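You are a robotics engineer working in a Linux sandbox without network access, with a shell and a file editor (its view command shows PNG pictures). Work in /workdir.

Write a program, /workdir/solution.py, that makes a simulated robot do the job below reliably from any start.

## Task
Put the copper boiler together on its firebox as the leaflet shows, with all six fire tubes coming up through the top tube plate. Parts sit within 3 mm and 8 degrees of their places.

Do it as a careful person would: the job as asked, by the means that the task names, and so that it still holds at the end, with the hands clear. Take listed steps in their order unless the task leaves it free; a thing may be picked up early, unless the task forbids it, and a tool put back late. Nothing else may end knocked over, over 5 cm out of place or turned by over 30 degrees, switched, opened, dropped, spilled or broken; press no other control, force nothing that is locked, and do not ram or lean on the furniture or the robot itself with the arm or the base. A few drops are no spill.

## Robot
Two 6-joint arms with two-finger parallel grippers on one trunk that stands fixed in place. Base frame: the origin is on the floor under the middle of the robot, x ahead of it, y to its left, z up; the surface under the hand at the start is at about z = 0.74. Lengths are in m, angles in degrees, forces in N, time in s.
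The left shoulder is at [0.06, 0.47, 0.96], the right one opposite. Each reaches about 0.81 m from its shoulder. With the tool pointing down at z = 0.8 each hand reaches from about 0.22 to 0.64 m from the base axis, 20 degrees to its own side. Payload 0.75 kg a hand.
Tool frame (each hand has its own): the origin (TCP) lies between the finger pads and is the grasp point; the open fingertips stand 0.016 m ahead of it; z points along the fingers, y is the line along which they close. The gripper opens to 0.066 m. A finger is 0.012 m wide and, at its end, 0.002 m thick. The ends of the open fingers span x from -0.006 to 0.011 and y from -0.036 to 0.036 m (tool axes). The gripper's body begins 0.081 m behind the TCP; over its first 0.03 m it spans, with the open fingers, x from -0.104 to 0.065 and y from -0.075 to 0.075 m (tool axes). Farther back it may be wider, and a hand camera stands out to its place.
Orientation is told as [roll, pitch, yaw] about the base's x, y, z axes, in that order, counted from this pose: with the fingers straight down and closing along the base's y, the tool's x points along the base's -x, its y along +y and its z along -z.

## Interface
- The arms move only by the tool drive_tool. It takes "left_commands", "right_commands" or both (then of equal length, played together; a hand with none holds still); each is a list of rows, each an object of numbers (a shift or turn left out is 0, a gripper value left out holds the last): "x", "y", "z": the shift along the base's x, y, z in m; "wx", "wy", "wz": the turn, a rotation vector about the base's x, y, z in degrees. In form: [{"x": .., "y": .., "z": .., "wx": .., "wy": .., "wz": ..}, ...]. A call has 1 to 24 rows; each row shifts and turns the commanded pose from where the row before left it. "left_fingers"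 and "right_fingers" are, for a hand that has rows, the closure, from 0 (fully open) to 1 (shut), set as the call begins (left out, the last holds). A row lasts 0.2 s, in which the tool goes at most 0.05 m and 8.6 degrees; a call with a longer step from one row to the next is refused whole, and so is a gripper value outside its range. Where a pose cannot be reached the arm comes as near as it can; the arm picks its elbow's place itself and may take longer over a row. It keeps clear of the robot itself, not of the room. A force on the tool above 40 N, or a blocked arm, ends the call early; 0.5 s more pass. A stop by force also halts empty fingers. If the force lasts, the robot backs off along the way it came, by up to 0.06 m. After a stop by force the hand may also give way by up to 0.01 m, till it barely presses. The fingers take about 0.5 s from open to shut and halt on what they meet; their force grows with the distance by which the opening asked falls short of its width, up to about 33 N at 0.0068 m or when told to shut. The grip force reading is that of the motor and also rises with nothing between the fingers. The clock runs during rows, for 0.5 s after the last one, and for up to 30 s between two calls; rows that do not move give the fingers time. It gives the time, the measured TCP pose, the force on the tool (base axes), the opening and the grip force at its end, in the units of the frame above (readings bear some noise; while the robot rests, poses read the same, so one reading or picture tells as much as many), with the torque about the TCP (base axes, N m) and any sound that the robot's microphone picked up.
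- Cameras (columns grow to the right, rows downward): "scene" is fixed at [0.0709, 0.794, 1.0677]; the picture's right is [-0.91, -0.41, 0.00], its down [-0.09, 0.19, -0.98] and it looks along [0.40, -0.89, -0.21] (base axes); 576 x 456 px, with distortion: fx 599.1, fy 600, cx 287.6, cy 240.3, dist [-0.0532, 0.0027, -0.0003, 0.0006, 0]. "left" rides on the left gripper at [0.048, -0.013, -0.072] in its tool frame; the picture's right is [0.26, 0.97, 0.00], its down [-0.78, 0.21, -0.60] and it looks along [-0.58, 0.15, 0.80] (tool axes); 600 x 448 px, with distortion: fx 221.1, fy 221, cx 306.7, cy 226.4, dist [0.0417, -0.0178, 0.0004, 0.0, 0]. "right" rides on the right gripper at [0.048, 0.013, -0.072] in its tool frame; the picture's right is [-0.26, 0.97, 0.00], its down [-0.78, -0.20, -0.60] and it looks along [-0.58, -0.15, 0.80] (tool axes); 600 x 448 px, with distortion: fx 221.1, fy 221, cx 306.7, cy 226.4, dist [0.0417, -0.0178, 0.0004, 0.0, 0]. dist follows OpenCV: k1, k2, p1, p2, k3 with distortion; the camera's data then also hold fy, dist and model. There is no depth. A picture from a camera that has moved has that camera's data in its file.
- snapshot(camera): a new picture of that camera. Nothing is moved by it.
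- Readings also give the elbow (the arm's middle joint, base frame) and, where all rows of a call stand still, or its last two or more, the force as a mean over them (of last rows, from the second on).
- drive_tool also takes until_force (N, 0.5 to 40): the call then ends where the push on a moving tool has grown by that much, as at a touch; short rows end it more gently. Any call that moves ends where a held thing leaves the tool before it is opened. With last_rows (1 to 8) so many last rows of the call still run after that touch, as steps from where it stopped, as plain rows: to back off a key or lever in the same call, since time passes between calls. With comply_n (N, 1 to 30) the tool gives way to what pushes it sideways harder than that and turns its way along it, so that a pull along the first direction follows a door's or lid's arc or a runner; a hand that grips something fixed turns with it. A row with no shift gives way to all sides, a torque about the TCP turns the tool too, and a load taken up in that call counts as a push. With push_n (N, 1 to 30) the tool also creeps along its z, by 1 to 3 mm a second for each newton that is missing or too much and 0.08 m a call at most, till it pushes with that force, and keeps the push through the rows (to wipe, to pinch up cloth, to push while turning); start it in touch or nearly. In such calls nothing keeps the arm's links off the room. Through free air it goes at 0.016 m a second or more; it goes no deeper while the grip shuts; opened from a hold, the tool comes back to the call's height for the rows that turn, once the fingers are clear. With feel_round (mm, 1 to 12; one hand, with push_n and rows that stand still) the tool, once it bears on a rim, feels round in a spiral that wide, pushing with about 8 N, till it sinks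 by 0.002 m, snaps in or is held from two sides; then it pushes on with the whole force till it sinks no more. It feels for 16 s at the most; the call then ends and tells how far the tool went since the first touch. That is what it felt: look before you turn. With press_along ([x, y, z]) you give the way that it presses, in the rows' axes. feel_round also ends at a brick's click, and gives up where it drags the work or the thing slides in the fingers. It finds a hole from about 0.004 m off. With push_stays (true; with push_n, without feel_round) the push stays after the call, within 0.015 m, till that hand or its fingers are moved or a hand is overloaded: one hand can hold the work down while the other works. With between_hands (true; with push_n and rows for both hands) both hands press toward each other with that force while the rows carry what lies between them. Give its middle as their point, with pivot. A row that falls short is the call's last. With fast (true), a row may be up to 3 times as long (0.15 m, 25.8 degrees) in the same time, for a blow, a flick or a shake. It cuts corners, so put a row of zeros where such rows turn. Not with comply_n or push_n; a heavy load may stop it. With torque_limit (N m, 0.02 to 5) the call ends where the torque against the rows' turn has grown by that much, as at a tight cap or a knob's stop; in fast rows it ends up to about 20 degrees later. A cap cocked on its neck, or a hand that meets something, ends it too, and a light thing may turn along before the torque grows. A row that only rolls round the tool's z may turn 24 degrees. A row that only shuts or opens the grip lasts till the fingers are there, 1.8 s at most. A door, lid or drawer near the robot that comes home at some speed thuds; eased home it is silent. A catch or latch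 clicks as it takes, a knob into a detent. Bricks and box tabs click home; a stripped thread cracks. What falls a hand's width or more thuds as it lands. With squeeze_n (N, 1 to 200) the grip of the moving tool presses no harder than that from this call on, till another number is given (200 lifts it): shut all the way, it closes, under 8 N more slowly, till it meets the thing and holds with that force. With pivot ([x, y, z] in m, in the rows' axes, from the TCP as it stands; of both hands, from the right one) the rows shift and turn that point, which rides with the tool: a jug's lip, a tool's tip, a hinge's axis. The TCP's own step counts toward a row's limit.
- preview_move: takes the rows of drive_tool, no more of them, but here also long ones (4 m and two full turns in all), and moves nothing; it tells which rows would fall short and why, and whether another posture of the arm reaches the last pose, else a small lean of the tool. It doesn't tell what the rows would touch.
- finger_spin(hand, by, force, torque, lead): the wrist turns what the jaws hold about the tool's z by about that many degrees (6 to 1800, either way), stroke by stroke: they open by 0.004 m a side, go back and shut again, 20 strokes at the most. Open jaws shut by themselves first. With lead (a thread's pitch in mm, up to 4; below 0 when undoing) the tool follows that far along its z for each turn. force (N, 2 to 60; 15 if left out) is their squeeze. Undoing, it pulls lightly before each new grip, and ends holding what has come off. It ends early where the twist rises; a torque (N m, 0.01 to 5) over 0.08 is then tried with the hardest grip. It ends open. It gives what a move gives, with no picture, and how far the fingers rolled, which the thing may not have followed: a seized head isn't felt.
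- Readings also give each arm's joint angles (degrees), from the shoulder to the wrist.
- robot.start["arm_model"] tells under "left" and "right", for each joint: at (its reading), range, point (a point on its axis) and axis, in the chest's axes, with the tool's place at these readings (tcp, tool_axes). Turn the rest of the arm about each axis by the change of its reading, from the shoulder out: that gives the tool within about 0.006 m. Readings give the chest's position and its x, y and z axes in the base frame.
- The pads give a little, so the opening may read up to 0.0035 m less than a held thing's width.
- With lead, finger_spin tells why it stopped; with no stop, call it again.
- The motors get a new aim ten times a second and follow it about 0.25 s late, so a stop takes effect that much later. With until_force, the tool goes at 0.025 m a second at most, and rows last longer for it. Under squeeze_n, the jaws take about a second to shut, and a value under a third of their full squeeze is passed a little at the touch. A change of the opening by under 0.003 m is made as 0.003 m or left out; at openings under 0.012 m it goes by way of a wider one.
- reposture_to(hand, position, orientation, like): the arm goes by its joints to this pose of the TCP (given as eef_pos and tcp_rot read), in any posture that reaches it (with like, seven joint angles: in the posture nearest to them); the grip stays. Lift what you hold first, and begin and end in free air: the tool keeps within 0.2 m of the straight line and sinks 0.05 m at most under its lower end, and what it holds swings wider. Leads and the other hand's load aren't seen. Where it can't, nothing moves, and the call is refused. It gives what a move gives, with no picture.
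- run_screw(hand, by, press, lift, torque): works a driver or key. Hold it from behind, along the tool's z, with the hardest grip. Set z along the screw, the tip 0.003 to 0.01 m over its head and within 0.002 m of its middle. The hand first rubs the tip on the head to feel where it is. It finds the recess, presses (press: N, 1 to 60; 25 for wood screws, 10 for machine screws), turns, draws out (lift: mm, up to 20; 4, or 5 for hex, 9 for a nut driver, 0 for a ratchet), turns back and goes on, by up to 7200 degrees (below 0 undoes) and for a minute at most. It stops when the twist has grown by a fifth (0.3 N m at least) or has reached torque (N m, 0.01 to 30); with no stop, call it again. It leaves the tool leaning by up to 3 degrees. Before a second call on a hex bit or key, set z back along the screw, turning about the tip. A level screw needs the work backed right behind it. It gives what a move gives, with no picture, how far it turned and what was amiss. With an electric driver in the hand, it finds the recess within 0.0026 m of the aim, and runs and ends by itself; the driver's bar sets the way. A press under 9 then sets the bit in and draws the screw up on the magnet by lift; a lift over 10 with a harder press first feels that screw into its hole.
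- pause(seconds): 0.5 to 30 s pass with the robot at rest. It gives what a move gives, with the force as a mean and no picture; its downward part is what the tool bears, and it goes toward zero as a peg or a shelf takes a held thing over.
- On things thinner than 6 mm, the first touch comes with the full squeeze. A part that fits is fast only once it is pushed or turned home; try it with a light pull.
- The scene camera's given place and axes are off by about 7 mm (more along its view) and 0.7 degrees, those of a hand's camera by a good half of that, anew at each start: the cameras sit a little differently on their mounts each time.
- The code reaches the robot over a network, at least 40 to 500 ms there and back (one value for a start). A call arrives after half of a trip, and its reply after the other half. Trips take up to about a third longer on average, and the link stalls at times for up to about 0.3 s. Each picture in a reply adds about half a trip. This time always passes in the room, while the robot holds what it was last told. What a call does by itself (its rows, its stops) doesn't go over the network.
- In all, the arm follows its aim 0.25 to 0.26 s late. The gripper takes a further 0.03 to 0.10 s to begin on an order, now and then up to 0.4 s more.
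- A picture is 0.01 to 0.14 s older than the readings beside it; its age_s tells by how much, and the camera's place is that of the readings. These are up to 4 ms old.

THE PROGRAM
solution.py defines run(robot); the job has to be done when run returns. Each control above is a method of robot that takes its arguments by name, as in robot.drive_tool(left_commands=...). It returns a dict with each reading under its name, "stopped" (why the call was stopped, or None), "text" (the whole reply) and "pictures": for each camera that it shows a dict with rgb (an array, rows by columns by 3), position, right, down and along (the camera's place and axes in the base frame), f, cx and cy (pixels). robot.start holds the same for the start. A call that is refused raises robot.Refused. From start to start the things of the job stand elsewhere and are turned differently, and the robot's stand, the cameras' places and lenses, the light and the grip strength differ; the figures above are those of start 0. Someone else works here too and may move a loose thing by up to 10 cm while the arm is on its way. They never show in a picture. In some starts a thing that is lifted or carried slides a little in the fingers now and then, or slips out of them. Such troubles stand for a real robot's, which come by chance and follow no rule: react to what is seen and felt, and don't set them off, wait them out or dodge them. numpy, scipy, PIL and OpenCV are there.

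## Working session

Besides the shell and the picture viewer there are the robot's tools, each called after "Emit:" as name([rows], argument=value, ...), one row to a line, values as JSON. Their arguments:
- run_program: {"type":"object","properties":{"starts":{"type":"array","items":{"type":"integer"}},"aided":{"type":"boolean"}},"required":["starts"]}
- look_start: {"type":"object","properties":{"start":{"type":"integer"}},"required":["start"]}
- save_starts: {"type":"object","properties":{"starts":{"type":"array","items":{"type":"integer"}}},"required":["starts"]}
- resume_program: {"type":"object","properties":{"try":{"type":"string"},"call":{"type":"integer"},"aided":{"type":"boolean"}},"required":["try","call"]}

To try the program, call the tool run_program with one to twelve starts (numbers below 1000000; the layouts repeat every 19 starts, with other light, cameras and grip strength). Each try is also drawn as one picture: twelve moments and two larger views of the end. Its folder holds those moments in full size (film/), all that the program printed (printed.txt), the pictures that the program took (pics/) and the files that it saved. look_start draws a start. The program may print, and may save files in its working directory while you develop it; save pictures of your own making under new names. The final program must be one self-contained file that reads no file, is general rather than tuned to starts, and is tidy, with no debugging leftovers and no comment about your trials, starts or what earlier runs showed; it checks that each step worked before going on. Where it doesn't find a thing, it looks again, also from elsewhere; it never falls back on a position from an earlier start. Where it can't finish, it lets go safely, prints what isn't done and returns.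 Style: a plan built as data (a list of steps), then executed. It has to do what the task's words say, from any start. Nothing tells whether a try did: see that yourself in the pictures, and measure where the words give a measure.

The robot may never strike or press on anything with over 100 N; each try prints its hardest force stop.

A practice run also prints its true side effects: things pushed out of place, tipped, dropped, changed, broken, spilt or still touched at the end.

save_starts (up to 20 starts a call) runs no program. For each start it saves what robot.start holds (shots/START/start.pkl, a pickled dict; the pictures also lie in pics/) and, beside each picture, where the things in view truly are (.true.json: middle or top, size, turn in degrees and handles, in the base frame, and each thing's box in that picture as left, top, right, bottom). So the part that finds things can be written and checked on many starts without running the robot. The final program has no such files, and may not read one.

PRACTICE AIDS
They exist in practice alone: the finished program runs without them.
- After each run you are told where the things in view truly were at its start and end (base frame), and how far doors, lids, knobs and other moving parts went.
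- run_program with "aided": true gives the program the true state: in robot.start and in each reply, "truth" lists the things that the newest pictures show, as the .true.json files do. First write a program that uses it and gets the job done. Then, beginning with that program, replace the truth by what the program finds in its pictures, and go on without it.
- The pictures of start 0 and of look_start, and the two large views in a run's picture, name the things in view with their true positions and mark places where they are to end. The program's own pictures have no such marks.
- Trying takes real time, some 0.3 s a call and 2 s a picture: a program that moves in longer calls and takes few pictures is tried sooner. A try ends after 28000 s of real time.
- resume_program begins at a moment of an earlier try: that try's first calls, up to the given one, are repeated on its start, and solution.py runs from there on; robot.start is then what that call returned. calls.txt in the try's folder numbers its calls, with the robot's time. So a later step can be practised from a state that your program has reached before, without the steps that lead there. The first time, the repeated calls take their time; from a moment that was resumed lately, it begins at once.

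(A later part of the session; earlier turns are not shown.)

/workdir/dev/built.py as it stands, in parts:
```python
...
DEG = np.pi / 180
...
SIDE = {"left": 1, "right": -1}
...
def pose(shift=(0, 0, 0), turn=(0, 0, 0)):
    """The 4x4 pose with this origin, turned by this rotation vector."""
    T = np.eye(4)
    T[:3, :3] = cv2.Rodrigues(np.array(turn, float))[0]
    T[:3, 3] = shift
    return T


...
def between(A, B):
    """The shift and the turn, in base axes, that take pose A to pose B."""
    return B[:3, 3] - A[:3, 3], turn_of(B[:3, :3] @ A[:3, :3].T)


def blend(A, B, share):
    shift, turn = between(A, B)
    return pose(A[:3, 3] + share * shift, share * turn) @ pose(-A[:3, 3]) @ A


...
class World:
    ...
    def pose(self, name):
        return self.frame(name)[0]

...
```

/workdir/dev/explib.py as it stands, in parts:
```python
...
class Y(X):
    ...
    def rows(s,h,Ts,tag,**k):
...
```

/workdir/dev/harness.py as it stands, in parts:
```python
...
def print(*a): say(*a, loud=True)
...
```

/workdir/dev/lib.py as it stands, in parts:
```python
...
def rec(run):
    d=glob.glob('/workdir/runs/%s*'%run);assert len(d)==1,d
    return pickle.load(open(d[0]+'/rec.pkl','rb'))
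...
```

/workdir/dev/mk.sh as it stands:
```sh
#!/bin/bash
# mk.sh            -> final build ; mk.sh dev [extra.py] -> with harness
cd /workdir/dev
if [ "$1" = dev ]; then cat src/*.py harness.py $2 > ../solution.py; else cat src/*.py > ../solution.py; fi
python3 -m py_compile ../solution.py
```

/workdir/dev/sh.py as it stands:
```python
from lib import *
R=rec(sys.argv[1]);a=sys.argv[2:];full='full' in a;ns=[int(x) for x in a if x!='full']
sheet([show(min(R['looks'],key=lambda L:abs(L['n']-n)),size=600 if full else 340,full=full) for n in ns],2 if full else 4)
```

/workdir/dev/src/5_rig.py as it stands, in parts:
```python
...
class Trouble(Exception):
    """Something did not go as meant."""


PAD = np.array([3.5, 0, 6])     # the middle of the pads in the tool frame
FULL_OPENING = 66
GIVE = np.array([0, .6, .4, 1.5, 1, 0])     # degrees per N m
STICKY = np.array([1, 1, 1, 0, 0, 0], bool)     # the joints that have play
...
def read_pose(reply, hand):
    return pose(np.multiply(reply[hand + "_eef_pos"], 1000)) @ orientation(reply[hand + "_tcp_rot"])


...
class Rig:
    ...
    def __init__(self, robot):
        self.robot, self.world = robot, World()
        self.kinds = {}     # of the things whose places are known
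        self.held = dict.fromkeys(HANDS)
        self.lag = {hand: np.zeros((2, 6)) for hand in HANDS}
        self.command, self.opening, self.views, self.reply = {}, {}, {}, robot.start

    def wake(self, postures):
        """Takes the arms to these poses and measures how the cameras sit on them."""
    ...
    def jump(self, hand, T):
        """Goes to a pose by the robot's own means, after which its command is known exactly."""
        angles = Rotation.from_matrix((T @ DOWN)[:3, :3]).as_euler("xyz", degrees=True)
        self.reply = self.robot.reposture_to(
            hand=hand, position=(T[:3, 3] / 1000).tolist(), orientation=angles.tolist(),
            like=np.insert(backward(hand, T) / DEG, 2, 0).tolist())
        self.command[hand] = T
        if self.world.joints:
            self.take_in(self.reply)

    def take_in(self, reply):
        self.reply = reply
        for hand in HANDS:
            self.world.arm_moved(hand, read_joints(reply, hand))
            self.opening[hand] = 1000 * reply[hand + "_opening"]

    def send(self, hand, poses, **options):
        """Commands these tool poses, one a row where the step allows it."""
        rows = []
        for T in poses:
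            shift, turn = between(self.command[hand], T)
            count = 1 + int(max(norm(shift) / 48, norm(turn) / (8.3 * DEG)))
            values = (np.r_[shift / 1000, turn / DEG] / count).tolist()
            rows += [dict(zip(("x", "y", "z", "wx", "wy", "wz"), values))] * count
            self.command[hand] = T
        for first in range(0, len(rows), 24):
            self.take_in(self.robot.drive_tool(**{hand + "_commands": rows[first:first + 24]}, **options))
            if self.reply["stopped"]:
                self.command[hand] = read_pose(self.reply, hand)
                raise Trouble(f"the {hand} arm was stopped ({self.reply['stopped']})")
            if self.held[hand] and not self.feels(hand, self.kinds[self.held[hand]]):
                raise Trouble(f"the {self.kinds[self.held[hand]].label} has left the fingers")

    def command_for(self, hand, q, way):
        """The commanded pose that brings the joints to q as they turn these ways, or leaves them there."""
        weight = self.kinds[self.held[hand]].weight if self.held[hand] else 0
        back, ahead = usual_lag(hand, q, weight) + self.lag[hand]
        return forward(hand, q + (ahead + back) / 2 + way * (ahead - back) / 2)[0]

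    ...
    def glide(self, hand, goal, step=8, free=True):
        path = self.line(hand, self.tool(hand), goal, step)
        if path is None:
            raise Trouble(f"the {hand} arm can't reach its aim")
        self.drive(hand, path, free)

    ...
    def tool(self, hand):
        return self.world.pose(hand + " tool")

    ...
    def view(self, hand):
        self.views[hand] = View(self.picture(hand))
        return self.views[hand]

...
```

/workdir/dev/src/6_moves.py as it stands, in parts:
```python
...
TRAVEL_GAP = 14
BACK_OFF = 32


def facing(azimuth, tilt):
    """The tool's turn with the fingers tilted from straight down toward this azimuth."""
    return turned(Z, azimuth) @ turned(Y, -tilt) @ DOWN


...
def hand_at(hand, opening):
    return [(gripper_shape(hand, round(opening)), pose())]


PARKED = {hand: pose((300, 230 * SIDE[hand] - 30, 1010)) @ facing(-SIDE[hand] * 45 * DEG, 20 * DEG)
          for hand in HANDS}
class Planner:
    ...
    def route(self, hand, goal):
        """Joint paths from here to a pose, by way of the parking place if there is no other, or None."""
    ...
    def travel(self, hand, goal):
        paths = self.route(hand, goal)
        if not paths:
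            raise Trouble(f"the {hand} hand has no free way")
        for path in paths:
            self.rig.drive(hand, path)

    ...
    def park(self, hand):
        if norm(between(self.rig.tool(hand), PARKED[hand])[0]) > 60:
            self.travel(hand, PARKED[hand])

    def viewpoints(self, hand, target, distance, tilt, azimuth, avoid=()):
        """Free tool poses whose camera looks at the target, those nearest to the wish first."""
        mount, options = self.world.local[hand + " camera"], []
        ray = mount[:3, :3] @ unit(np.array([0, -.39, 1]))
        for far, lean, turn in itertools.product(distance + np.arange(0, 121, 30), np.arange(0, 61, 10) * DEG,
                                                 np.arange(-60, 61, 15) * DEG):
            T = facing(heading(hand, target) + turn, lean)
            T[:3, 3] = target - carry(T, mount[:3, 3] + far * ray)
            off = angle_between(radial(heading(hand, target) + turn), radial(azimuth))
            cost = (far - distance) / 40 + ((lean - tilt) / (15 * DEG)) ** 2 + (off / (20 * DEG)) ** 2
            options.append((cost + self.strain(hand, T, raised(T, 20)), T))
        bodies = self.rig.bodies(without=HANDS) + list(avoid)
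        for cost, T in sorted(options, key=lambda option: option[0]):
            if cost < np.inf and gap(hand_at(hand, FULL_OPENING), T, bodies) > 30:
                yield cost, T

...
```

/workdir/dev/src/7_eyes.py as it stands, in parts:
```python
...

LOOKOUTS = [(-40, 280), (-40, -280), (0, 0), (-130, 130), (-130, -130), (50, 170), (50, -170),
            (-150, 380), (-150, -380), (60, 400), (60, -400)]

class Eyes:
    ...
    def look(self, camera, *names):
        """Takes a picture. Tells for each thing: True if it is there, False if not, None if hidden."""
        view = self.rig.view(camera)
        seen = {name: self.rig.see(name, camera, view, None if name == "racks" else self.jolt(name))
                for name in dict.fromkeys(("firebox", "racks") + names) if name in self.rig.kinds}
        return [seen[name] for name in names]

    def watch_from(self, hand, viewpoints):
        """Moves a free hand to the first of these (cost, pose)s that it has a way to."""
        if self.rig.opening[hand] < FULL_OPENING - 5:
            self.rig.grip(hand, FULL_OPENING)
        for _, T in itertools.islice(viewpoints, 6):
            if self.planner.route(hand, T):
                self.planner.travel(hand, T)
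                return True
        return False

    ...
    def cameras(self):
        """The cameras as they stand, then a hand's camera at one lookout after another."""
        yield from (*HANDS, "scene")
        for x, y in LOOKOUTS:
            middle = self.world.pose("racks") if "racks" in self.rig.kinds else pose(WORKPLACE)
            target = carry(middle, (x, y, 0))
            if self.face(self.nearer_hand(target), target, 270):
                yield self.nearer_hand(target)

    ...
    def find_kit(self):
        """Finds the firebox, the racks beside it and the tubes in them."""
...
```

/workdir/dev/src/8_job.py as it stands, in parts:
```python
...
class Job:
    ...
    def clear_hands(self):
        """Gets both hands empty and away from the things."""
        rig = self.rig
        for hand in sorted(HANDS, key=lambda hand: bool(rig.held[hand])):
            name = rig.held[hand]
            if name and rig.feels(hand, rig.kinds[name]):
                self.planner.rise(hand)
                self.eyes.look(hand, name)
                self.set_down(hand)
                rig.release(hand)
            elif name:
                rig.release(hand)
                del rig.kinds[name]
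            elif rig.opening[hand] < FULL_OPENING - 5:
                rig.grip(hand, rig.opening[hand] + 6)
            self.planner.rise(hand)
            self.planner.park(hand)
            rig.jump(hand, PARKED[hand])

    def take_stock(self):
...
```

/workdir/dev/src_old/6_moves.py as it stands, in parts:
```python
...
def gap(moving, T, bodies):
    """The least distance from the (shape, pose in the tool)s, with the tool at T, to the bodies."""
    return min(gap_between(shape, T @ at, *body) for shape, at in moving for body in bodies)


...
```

Emit:
run_program(starts=[11,3], aided=true)

```text
start 11: the program ran to its end; ended at 176 s after 67 calls; force stops 0; side effects: none; picture: runs/012_start11/film.png
truly, at the start (base frame, m): copper fire tube middle [0.371, 0.052, 0.795], turned -90.0 degrees; copper fire tube middle [0.371, -0.218, 0.795], turned -90.0 degrees; copper fire tube middle [0.405, 0.052, 0.795], turned -90.0 degrees; copper fire tube middle [0.405, -0.218, 0.795], turned -90.0 degrees; copper fire tube middle [0.439, 0.052, 0.795], turned -90.0 degrees; copper fire tube middle [0.439, -0.218, 0.795], turned -90.0 degrees; copper boiler shell middle [0.501, 0.218, 0.794], turned 158.0 degrees; top tube plate middle [0.368, -0.363, 0.762], turned -60.0 degrees; black smoke hood middle [0.499, -0.326, 0.769], turned -111.0 degrees; brass topped funnel pipe middle [0.333, 0.271, 0.752], turned 11.0 degrees; boiler firebox middle [0.435, -0.083, 0.784], turned -90.0 degrees; boiler kit board middle [0.385, -0.083, 0.754], turned -90.0 degrees; boiler leaflet middle [0.649, -0.099, 0.873], turned -89.0 degrees
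truly, at the end (base frame, m): copper fire tube middle [0.371, 0.052, 0.795], turned -90.0 degrees; copper fire tube middle [0.371, -0.218, 0.795], turned -90.0 degrees; copper fire tube middle [0.405, 0.052, 0.795], turned -90.0 degrees; copper fire tube middle [0.405, -0.218, 0.795], turned -90.0 degrees; copper fire tube middle [0.439, 0.052, 0.795], turned -90.0 degrees; copper fire tube middle [0.439, -0.218, 0.795], turned -90.0 degrees; copper boiler shell middle [0.501, 0.218, 0.794], turned 158.0 degrees; top tube plate middle [0.368, -0.363, 0.762], turned -60.0 degrees; black smoke hood middle [0.499, -0.326, 0.769], turned -111.0 degrees; brass topped funnel pipe middle [0.333, 0.271, 0.752], turned 11.0 degrees; boiler kit board middle [0.385, -0.083, 0.754], turned -90.0 degrees; boiler firebox middle [0.435, -0.083, 0.784], turned -90.0 degrees; boiler leaflet middle [0.649, -0.099, 0.873], turned -89.0 degrees
[23] !! right hand out of reach, approached as far as the arm can: row 9 (row 9: the arm would meet the robot's body; short by 0.005 m and 4.0 degrees)
[57] !! right hand out of reach, approached as far as the arm can: row 2 (row 2: joint 5 at its end (1 is at the shoulder); short by 0.004 m and 3.0 degrees)
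[60] !! right hand out of reach, approached as far as the arm can: row 3 (row 3: joint 5 at its end (1 is at the shoulder); short by 0.008 m and 7.0 degrees)
[63] !! right hand out of reach, approached as far as the arm can: row 1 (row 1: joint 5 at its end (1 is at the shoulder); short by 0.014 m and 8.0 degrees)
calls 67 strokes 0 cpu 32

start 3: the program ran to its end; ended at 121 s after 47 calls; force stops 1, the hardest at 40 N; side effects: boiler tube5 is still touched; picture: runs/012_start3/film.png
truly, at the start (base frame, m): copper fire tube middle [0.371, 0.052, 0.795], turned -90.0 degrees; copper fire tube middle [0.371, -0.218, 0.795], turned -90.0 degrees; copper fire tube middle [0.405, 0.052, 0.795], turned -90.0 degrees; copper fire tube middle [0.405, -0.218, 0.795], turned -90.0 degrees; copper fire tube middle [0.439, 0.052, 0.795], turned -90.0 degrees; copper fire tube middle [0.439, -0.218, 0.795], turned -90.0 degrees; copper boiler shell middle [0.477, 0.255, 0.791], turned 78.0 degrees; top tube plate middle [0.391, -0.325, 0.762], turned 45.0 degrees; black smoke hood middle [0.424, -0.423, 0.765], turned -84.0 degrees; brass topped funnel pipe middle [0.296, 0.268, 0.772], turned 150.0 degrees; boiler firebox middle [0.435, -0.083, 0.784], turned -90.0 degrees; boiler kit board middle [0.385, -0.083, 0.754], turned -90.0 degrees; boiler leaflet middle [0.647, -0.089, 0.873], turned -91.0 degrees
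truly, at the end (base frame, m): copper fire tube middle [0.398, 0.131, 0.795], turned -90.0 degrees; copper fire tube middle [0.398, -0.139, 0.795], turned -90.0 degrees; copper fire tube middle [0.432, 0.131, 0.795], turned -90.0 degrees; copper fire tube middle [0.432, -0.139, 0.795], turned -91.0 degrees; copper fire tube middle [0.472, -0.134, 0.796], turned -79.0 degrees; copper boiler shell middle [0.503, 0.328, 0.793], turned 81.0 degrees; top tube plate middle [0.417, -0.247, 0.762], turned 45.0 degrees; black smoke hood middle [0.438, -0.357, 0.764], turned -112.0 degrees; brass topped funnel pipe middle [0.304, 0.327, 0.772], turned 179.0 degrees; boiler firebox middle [0.462, -0.005, 0.784], turned -90.0 degrees; boiler kit board middle [0.412, -0.004, 0.754], turned -90.0 degrees; boiler leaflet middle [0.654, -0.035, 0.873], turned -90.0 degrees
[24] !! right hand out of reach, approached as far as the arm can: row 9 (row 9: the arm would meet the robot's body; short by 0.005 m and 4.0 degrees)
[36] !! right hand out of reach, approached as far as the arm can: row 2 (row 2: the arm is stretched; short by 0.006 m and 7.0 degrees)
[39] !! right hand out of reach, approached as far as the arm can: row 1 (row 1: the arm is stretched; short by 0.007 m and 5.0 degrees)
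[47] !! stopped in row 17 (right hand): the force on the tool passed its limit at 40 N (the readings are from after the stop); the commanded pose is now the measured on
tch_from
    self.planner.travel(hand, T)
    ~~~~~~~~~~~~~~~~~~~^^^^^^^^^
  File "solution.py", line 1065, in travel
    self.rig.drive(hand, path)
    ~~~~~~~~~~~~~~^^^^^^^^^^^^
  File "solution.py", line 1554, in g
    before and before(s, *a, **k); r = f(s, *a, **k); after and after(s, r, *a, **k); return r
                                       ~^^^^^^^^^^^^
  File "solution.py", line 823, in drive
    self.send(hand, poses + poses[-1:] * 3 + [self.command_for(hand, path[-1], 0)])
    ~~~~~~~~~^^^^^^^^^^^^^^^^^^^^^^^^^^^^^^^^^^^^^^^^^^^^^^^^^^^^^^^^^^^^^^^^^^^^^^
  File "solution.py", line 805, in send
    raise Trouble(f"the {hand} arm was stopped ({self.reply['stopped']})")
<run_path>.Trouble: the right arm was stopped (stopped in row 17 (right hand): the force on the tool passed its limit at 40 N (the readings are from after the stop); the commanded pose is now the measured one)

calls 47 strokes 0 cpu 32
```

```bash
cd /workdir; cut -c1-190 runs/012_start3/lines.txt; cut -c1-190 runs/012_start11/lines.txt | grep -v look
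```

```text
[8]   look l 
[8] find firebox left F
[9]   look r 
[9] find firebox right T [432.9 -90.8 783.1] tilt 0
[10]   look l firebx:0.88/174 firebx*:0.88/173 rackss:0.81/52
[11]   look r firebx:0.99/232 rackss:0.74/65
[12]   look s firebx:0.64/222 firebx*:0.64/222 rackss:0.69/55
[13]   look l firebx:0.87/152 firebx*:0.87/151 rackss:0.93/43
[13] find shell #7 left T [ 479.8  256.0  784.3] tilt 15
[15]   look l firebx:0.78/55 firebx*:0.75/57 rackss:1.00/37 shell7:0.66/91 shell7*:0.64/83
[15] is_there shell #7 T
[16]   look l firebx:0.90/52 firebx*:0.91/53 rackss:1.00/37
[16] find funnel #8 left F
[17]   look r firebx:0.99/232 rackss:0.94/49
[17] find funnel #8 right F
[18]   look s firebx:0.63/156 firebx*:0.65/155 rackss:0.86/44
[18] find funnel #8 scene F
[20]   look l firebx:- rackss:1.00/23
[20] find funnel #8 left T [195.0  -7.4 756.4] tilt 92
[23]   look r firebx:0.91/173 firebx*:0.92/173 rackss:- funne8:0.22/93 funne8*:0.22/92
[24] !! right hand out of reach, approached as far as the arm can: row 9 (row 9: the arm would meet the robot's body; short by 0.005 m and 4.0 degrees)
[25]   look r firebx:1.00/23 rackss:0.90/29 funne8:0.0 funne8*:0.02/94
[29]   look l firebx:0.79/106 firebx*:0.76/106 rackss:0.88/48 funne8:0.26/95 funne8*:0.25/95
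[29] is_there funnel #8 F
[32]   look r firebx:- rackss:1.00/21
[32] find funnel #8 right T [536.6 -49.2 754.5] tilt 83
[35]   look r firebx:0.84/174 firebx*:0.84/174 rackss:- funne8:0.44/95 funne8*:0.47/90
[36] !! right hand out of reach, approached as far as the arm can: row 2 (row 2: the arm is stretched; short by 0.006 m and 7.0 degrees)
[38]   look r firebx:0.78/191 firebx*:0.77/191 rackss:- funne8:0.47/95 funne8*:0.48/91
[39] !! right hand out of reach, approached as far as the arm can: row 1 (row 1: the arm is stretched; short by 0.007 m and 5.0 degrees)
[44]   look l firebx:0.87/150 firebx*:0.88/150 rackss:- funne8:0.41/85 funne8*:0.42/90
[44] is_there funnel #8 F
[47] !! stopped in row 17 (right hand): the force on the tool passed its limit at 40 N (the readings are from after the stop); the commanded pose is now the measured on
[8] find firebox left F
[9] find firebox right T [421.6 -78.9 783.0] tilt 0
[13] find shell #7 left F
[14] find shell #7 right F
[15] find shell #7 scene T [ 490.8  244.5  787.3] tilt 1
[17] is_there shell #7 T
[18] find funnel #8 left F
[19] find funnel #8 right T [149.8 -65.0 753.6] tilt 88
[23] !! right hand out of reach, approached as far as the arm can: row 9 (row 9: the arm would meet the robot's body; short by 0.005 m and 4.0 degrees)
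[29] is_there funnel #8 F
[30] find funnel #8 scene T [ 310.6  243.6  758.7] tilt 90
[33] is_there funnel #8 T
[34] find top tube plate #9 left F
[35] find top tube plate #9 right T [ 358.3 -360.0  761.2] tilt 0
[39] is_there top tube plate #9 T
[40] find smoke hood #10 left F
[41] find smoke hood #10 right T [ 492.2 -321.0  766.3] tilt 1
[43] is_there smoke hood #10 T
[57] !! right hand out of reach, approached as far as the arm can: row 2 (row 2: joint 5 at its end (1 is at the shoulder); short by 0.004 m and 3.0 degrees)
[60] !! right hand out of reach, approached as far as the arm can: row 3 (row 3: joint 5 at its end (1 is at the shoulder); short by 0.008 m and 7.0 degrees)
[63] !! right hand out of reach, approached as far as the arm can: row 1 (row 1: joint 5 at its end (1 is at the shoulder); short by 0.014 m and 8.0 degrees)
[67] is_there funnel #8 T
```

View /workdir/runs/012_start3/film.png

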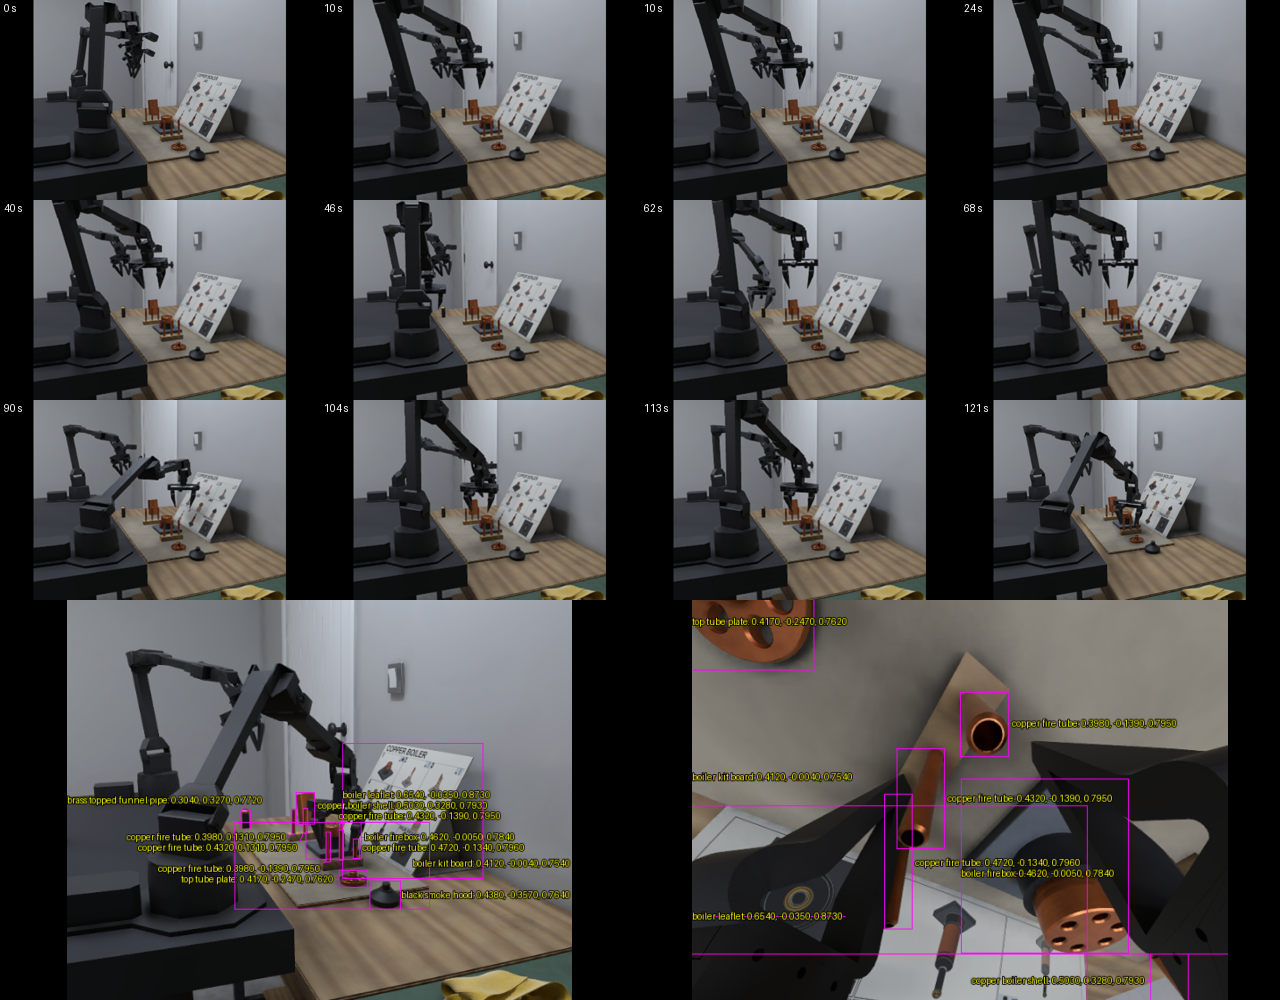

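```bash
cd /workdir/dev; cat > q.py <<'EOF'
from lib import *
R=rec('012_start3')
for n,k,a,r in R['calls']:
    if n in(24,36): print(n,{x:y for x,y in r.items() if x not in('text','truth') and not x.startswith('left')},len(a['right_commands']));print(r['text'][:900])
EOF
python3 q.py; python3 sh.py 012_start3 8 13 15 16 20 32 full
```

```text
24 {'stopped': None, 'time': 48.7, 'right_eef_pos': [0.1388, -0.0641, 0.8573], 'right_tcp_rot': [-4.0, -20.9, 49.6], 'right_contact_force': [0.8, 0.9, 1.0], 'right_torque': [0.12, 0.06, 0.03], 'right_opening': 0.066, 'right_grip_force': 0.0, 'right_joint angles': [86.4, 14.2, 0.0, 115.7, -25.6, 38.3, 56.1], 'right_elbow': [0.0681, -0.3389, 1.236], 'right hand out of reach, approached as far as the arm can': "row 9 (row 9: the arm would meet the robot's body; short by 0.005 m and 4.0 degrees)", "right joints allow a turn about the tool's z of": [20.0, 0.0], 'chest position': [-0.0, -0.0002, 0.96], 'chest axes': [[1.0, 0.0, 0.0], [0.0, 1.0, 0.0], [0.0, 0.0, 1.0]]} 21
time: 48.7
left_eef_pos: [0.3015, 0.2009, 1.0121]
left_tcp_rot: [1.0, -21.2, -44.3]
left_contact_force: [-0.2, 0.1, -0.1]
left_torque: [-0.07, -0.08, 0.02]
left_opening: 0.066
left_grip_force: 0.1
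left_joint angles: [49.7, -11.6, 0.0, 114.6, -3.5, 56.1, 7.0]
left_elbow: [0.0589, 0.4721, 1.2659]
right_eef_pos: [0.1388, -0.0641, 0.8573]
right_tcp_rot: [-4.0, -20.9, 49.6]
right_contact_force: [0.8, 0.9, 1.0]
right_torque: [0.12, 0.06, 0.03]
right_opening: 0.066
right_grip_force: 0.0
right_joint angles: [86.4, 14.2, 0.0, 115.7, -25.6, 38.3, 56.1]
right_elbow: [0.0681, -0.3389, 1.236]
right hand out of reach, approached as far as the arm can: row 9 (row 9: the arm would meet the robot's body; short by 0.005 m and 4.0 degrees)
right joints allow a turn about the tool's z of: [20.0, 0.0]
chest position: [-0.0, -0.0002, 0.96]
chest axes: [[1.0, 0.0, 0.0], [0.0, 1.0, 0.0], [0.0, 0.0, 1.0]]
36 {'stopped': None, 'time': 87.3, 'right_eef_pos': [0.5186, -0.0903, 0.8791], 'right_tcp_rot': [1.9, -1.5, 66.6], 'right_contact_force': [-4.9, -3.8, 1.6], 'right_torque': [0.14, -0.09, -0.01], 'right_opening': 0.066, 'right_grip_force': 0.0, 'right_joint angles': [38.8, 65.5, 0.0, 15.3, 2.4, 98.8, -27.4], 'right_elbow': [0.292, -0.2829, 1.03], 'right hand out of reach, approached as far as the arm can': 'row 2 (row 2: the arm is stretched; short by 0.006 m and 7.0 degrees)', "right joints allow a turn about the tool's z of": [200.0, -140.0], 'chest position': [-0.0, -0.0002, 0.96], 'chest axes': [[1.0, 0.0, 0.0], [0.0, 1.0, 0.0], [0.0, 0.0, 1.0]]} 24
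time: 87.3
left_eef_pos: [0.3016, 0.1979, 1.012]
left_tcp_rot: [0.9, -21.5, -44.5]
left_contact_force: [1.4, 0.2, 0.0]
left_torque: [-0.01, -0.01, 0.01]
left_opening: 0.066
left_grip_force: 0.0
left_joint angles: [50.0, -11.4, 0.0, 114.5, -3.5, 55.7, 7.1]
left_elbow: [0.0589, 0.4709, 1.266]
right_eef_pos: [0.5186, -0.0903, 0.8791]
right_tcp_rot: [1.9, -1.5, 66.6]
right_contact_force: [-4.9, -3.8, 1.6]
right_torque: [0.14, -0.09, -0.01]
right_opening: 0.066
right_grip_force: 0.0
right_joint angles: [38.8, 65.5, 0.0, 15.3, 2.4, 98.8, -27.4]
right_elbow: [0.292, -0.2829, 1.03]
right hand out of reach, approached as far as the arm can: row 2 (row 2: the arm is stretched; short by 0.006 m and 7.0 degrees)
right joints allow a turn about the tool's z of: [200.0, -140.0]
chest position: [-0.0, -0.0002, 0.96]
chest axes: [[1.0, 0.0, 0.0], [0.0, 1.0, 0.0], [0.0, 0.0, 1.0]]
```

View /workdir/v/a.png

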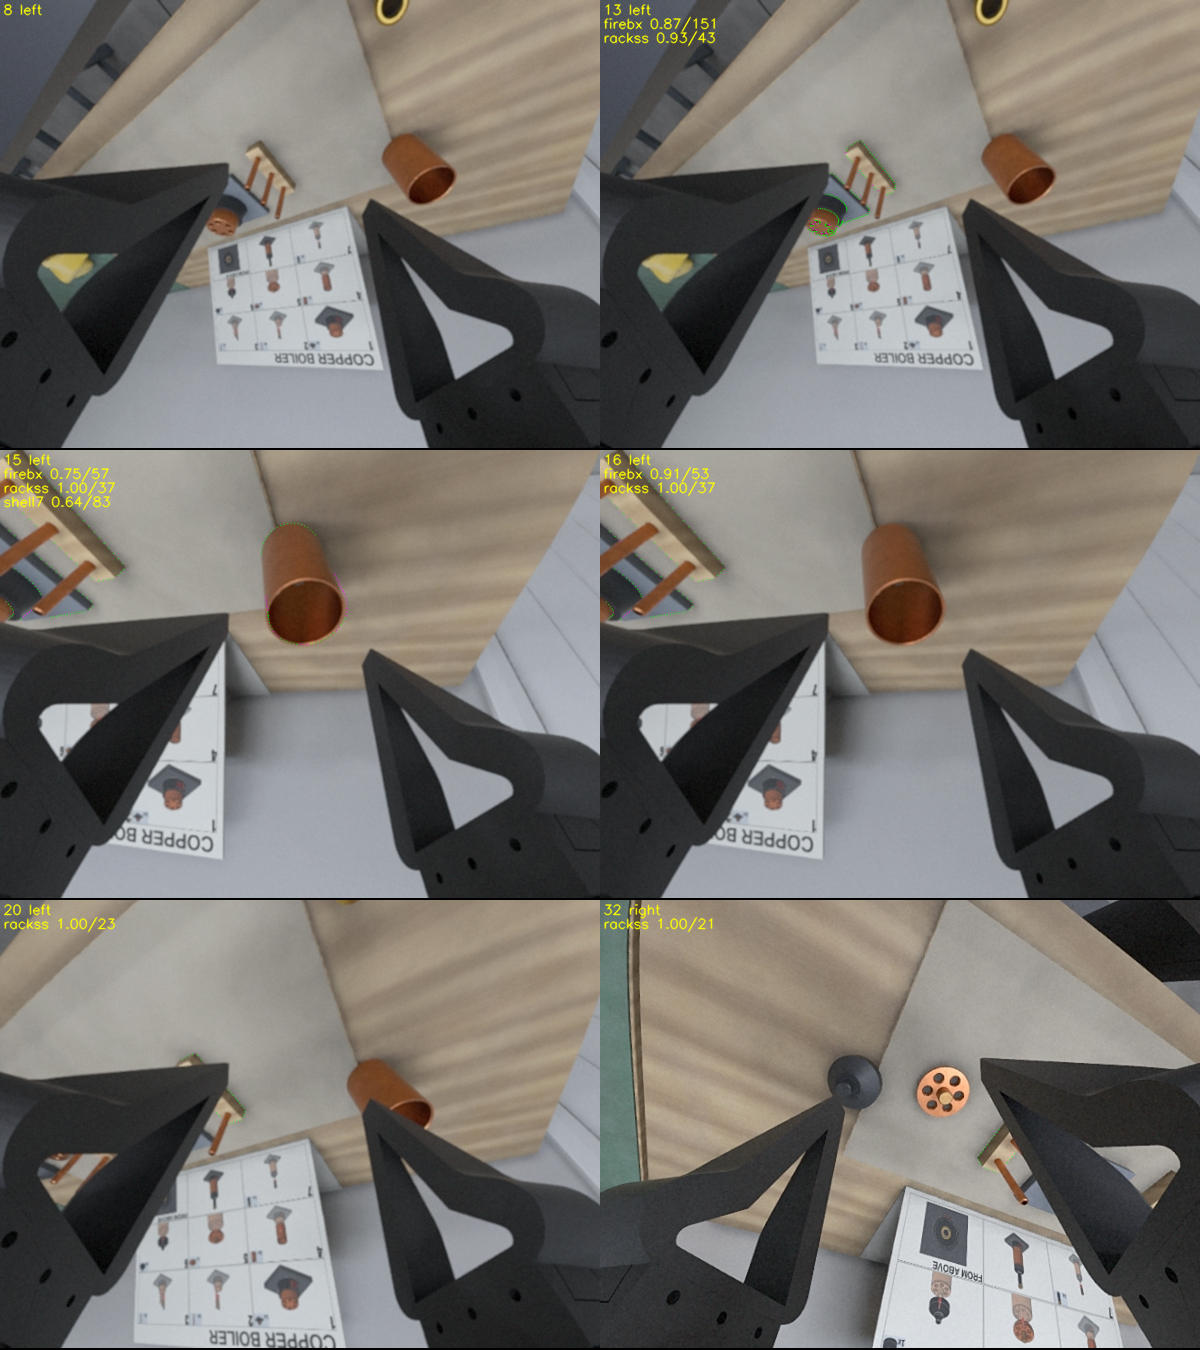

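```bash
cd /workdir/dev; python3 - <<'EOF'
p='src/5_rig.py';s=open(p).read()
s=s.replace('''    """Something did not go as meant."""
''','''    """Something did not go as meant."""


class NoWay(Trouble):
    """An arm can't get to where it should."""
''')
s=s.replace('''                self.command[hand] = read_pose(self.reply, hand)
                raise Trouble(f"the {hand} arm was stopped ({self.reply['stopped']})")
''','''                self.command[hand], self.adrift[hand] = read_pose(self.reply, hand), True
                raise Trouble(f"the {hand} arm was stopped ({self.reply['stopped']})")
            shift, turn = between(read_pose(self.reply, hand), rows[first:first + 24][-1][1])
            if any("out of reach" in key for key in self.reply) or norm(shift) > 45 or norm(turn) > 10 * DEG:
                self.command[hand] = self.command_for(hand, self.world.joints[hand], 0)
                self.adrift[hand] = True
                raise NoWay(f"the {hand} arm fell short of its aim")
''')
s=s.replace('''            rows += [dict(zip(("x", "y", "z", "wx", "wy", "wz"), values))] * count
''','''            rows += [(dict(zip(("x", "y", "z", "wx", "wy", "wz"), values)),
                      blend(self.command[hand], T, (i + 1) / count)) for i in range(count)]
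''')
s=s.replace('''            self.take_in(self.robot.drive_tool(**{hand + "_commands": rows[first:first + 24]}, **options))
''','''            commands, aims = zip(*rows[first:first + 24])
            self.take_in(self.robot.drive_tool(**{hand + "_commands": list(commands)}, **options))
''').replace("rows[first:first + 24][-1][1])","aims[-1])")
s=s.replace('''        self.command[hand] = T
        if self.world.joints:''','''        self.command[hand], self.adrift[hand] = T, False
        if self.world.joints:''')
s=s.replace('''        self.lag = {hand''','''        self.adrift = {}    # whether a hand's command is only guessed, since a call ended early
        self.lag = {hand''')
s=s.replace('''raise Trouble(f"the {hand} arm can't reach its aim")''','''raise NoWay(f"the {hand} arm can't reach its aim")''')
open(p,'w').write(s)
p='src/6_moves.py';s=open(p).read()
s=s.replace('''raise Trouble(f"the {hand} hand has no free way")''','''raise NoWay(f"the {hand} hand has no free way")''')
s=s.replace('''        if norm(between(self.rig.tool(hand), PARKED[hand])[0]) > 60:
            self.travel(hand, PARKED[hand])
''','''        if norm(between(self.rig.tool(hand), PARKED[hand])[0]) > 40:
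            self.travel(hand, PARKED[hand])
        if self.rig.adrift[hand]:
            self.rig.jump(hand, PARKED[hand])
''')
s=s.replace("pose((300, 230 * SIDE[hand] - 30, 1010)) @ facing(-SIDE[hand] * 45 * DEG, 20 * DEG)","pose((310, 220 * SIDE[hand] - 30, 1010)) @ facing(-SIDE[hand] * 45 * DEG, 0)")
s=s.replace("if cost < np.inf and gap(hand_at(hand, FULL_OPENING), T, bodies) > 30:","if cost < np.inf and T[0, 3] > TRUNK_FRONT and gap(hand_at(hand, FULL_OPENING), T, bodies) > 30:")
s=s.replace("BACK_OFF = 32\n","BACK_OFF = 32\nTRUNK_FRONT = 190   # the least x for a hand that looks\n")
open(p,'w').write(s)
p='src/7_eyes.py';s=open(p).read()
s=s.replace('''            if self.planner.route(hand, T):
                self.planner.travel(hand, T)
                return True
        return False''','''            try:
                self.planner.travel(hand, T)
                return True
            except NoWay:
                self.planner.park(hand)
        return False''')
s=s.replace("target, 270):","target, 320, 0):")
s=s.replace("LOOKOUTS = [(-40, 280), (-40, -280), (0, 0), (-130, 130), (-130, -130), (50, 170), (50, -170),\n            (-150, 380), (-150, -380), (60, 400), (60, -400)]","LOOKOUTS = [(-60, 280), (-60, -280), (40, 280), (40, -280), (-110, 130), (-110, -130), (40, 60), (40, -60),\n            (-150, 380), (-150, -380), (60, 420), (60, -420)]")
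open(p,'w').write(s)
p='src/8_job.py';s=open(p).read()
s=s.replace("            rig.jump(hand, PARKED[hand])\n","")
open(p,'w').write(s)
EOF
cat > x4.py <<'EOF'
def MAIN(job):
    job.rig.wake(PARKED); job.eyes.find_kit()
    for i, cam in enumerate(job.eyes.cameras()):
        job.eyes.look(cam); job.rig.view(cam)
        if i == 8: break
EOF
./mk.sh dev x4.py
```

```text
(no output)
```

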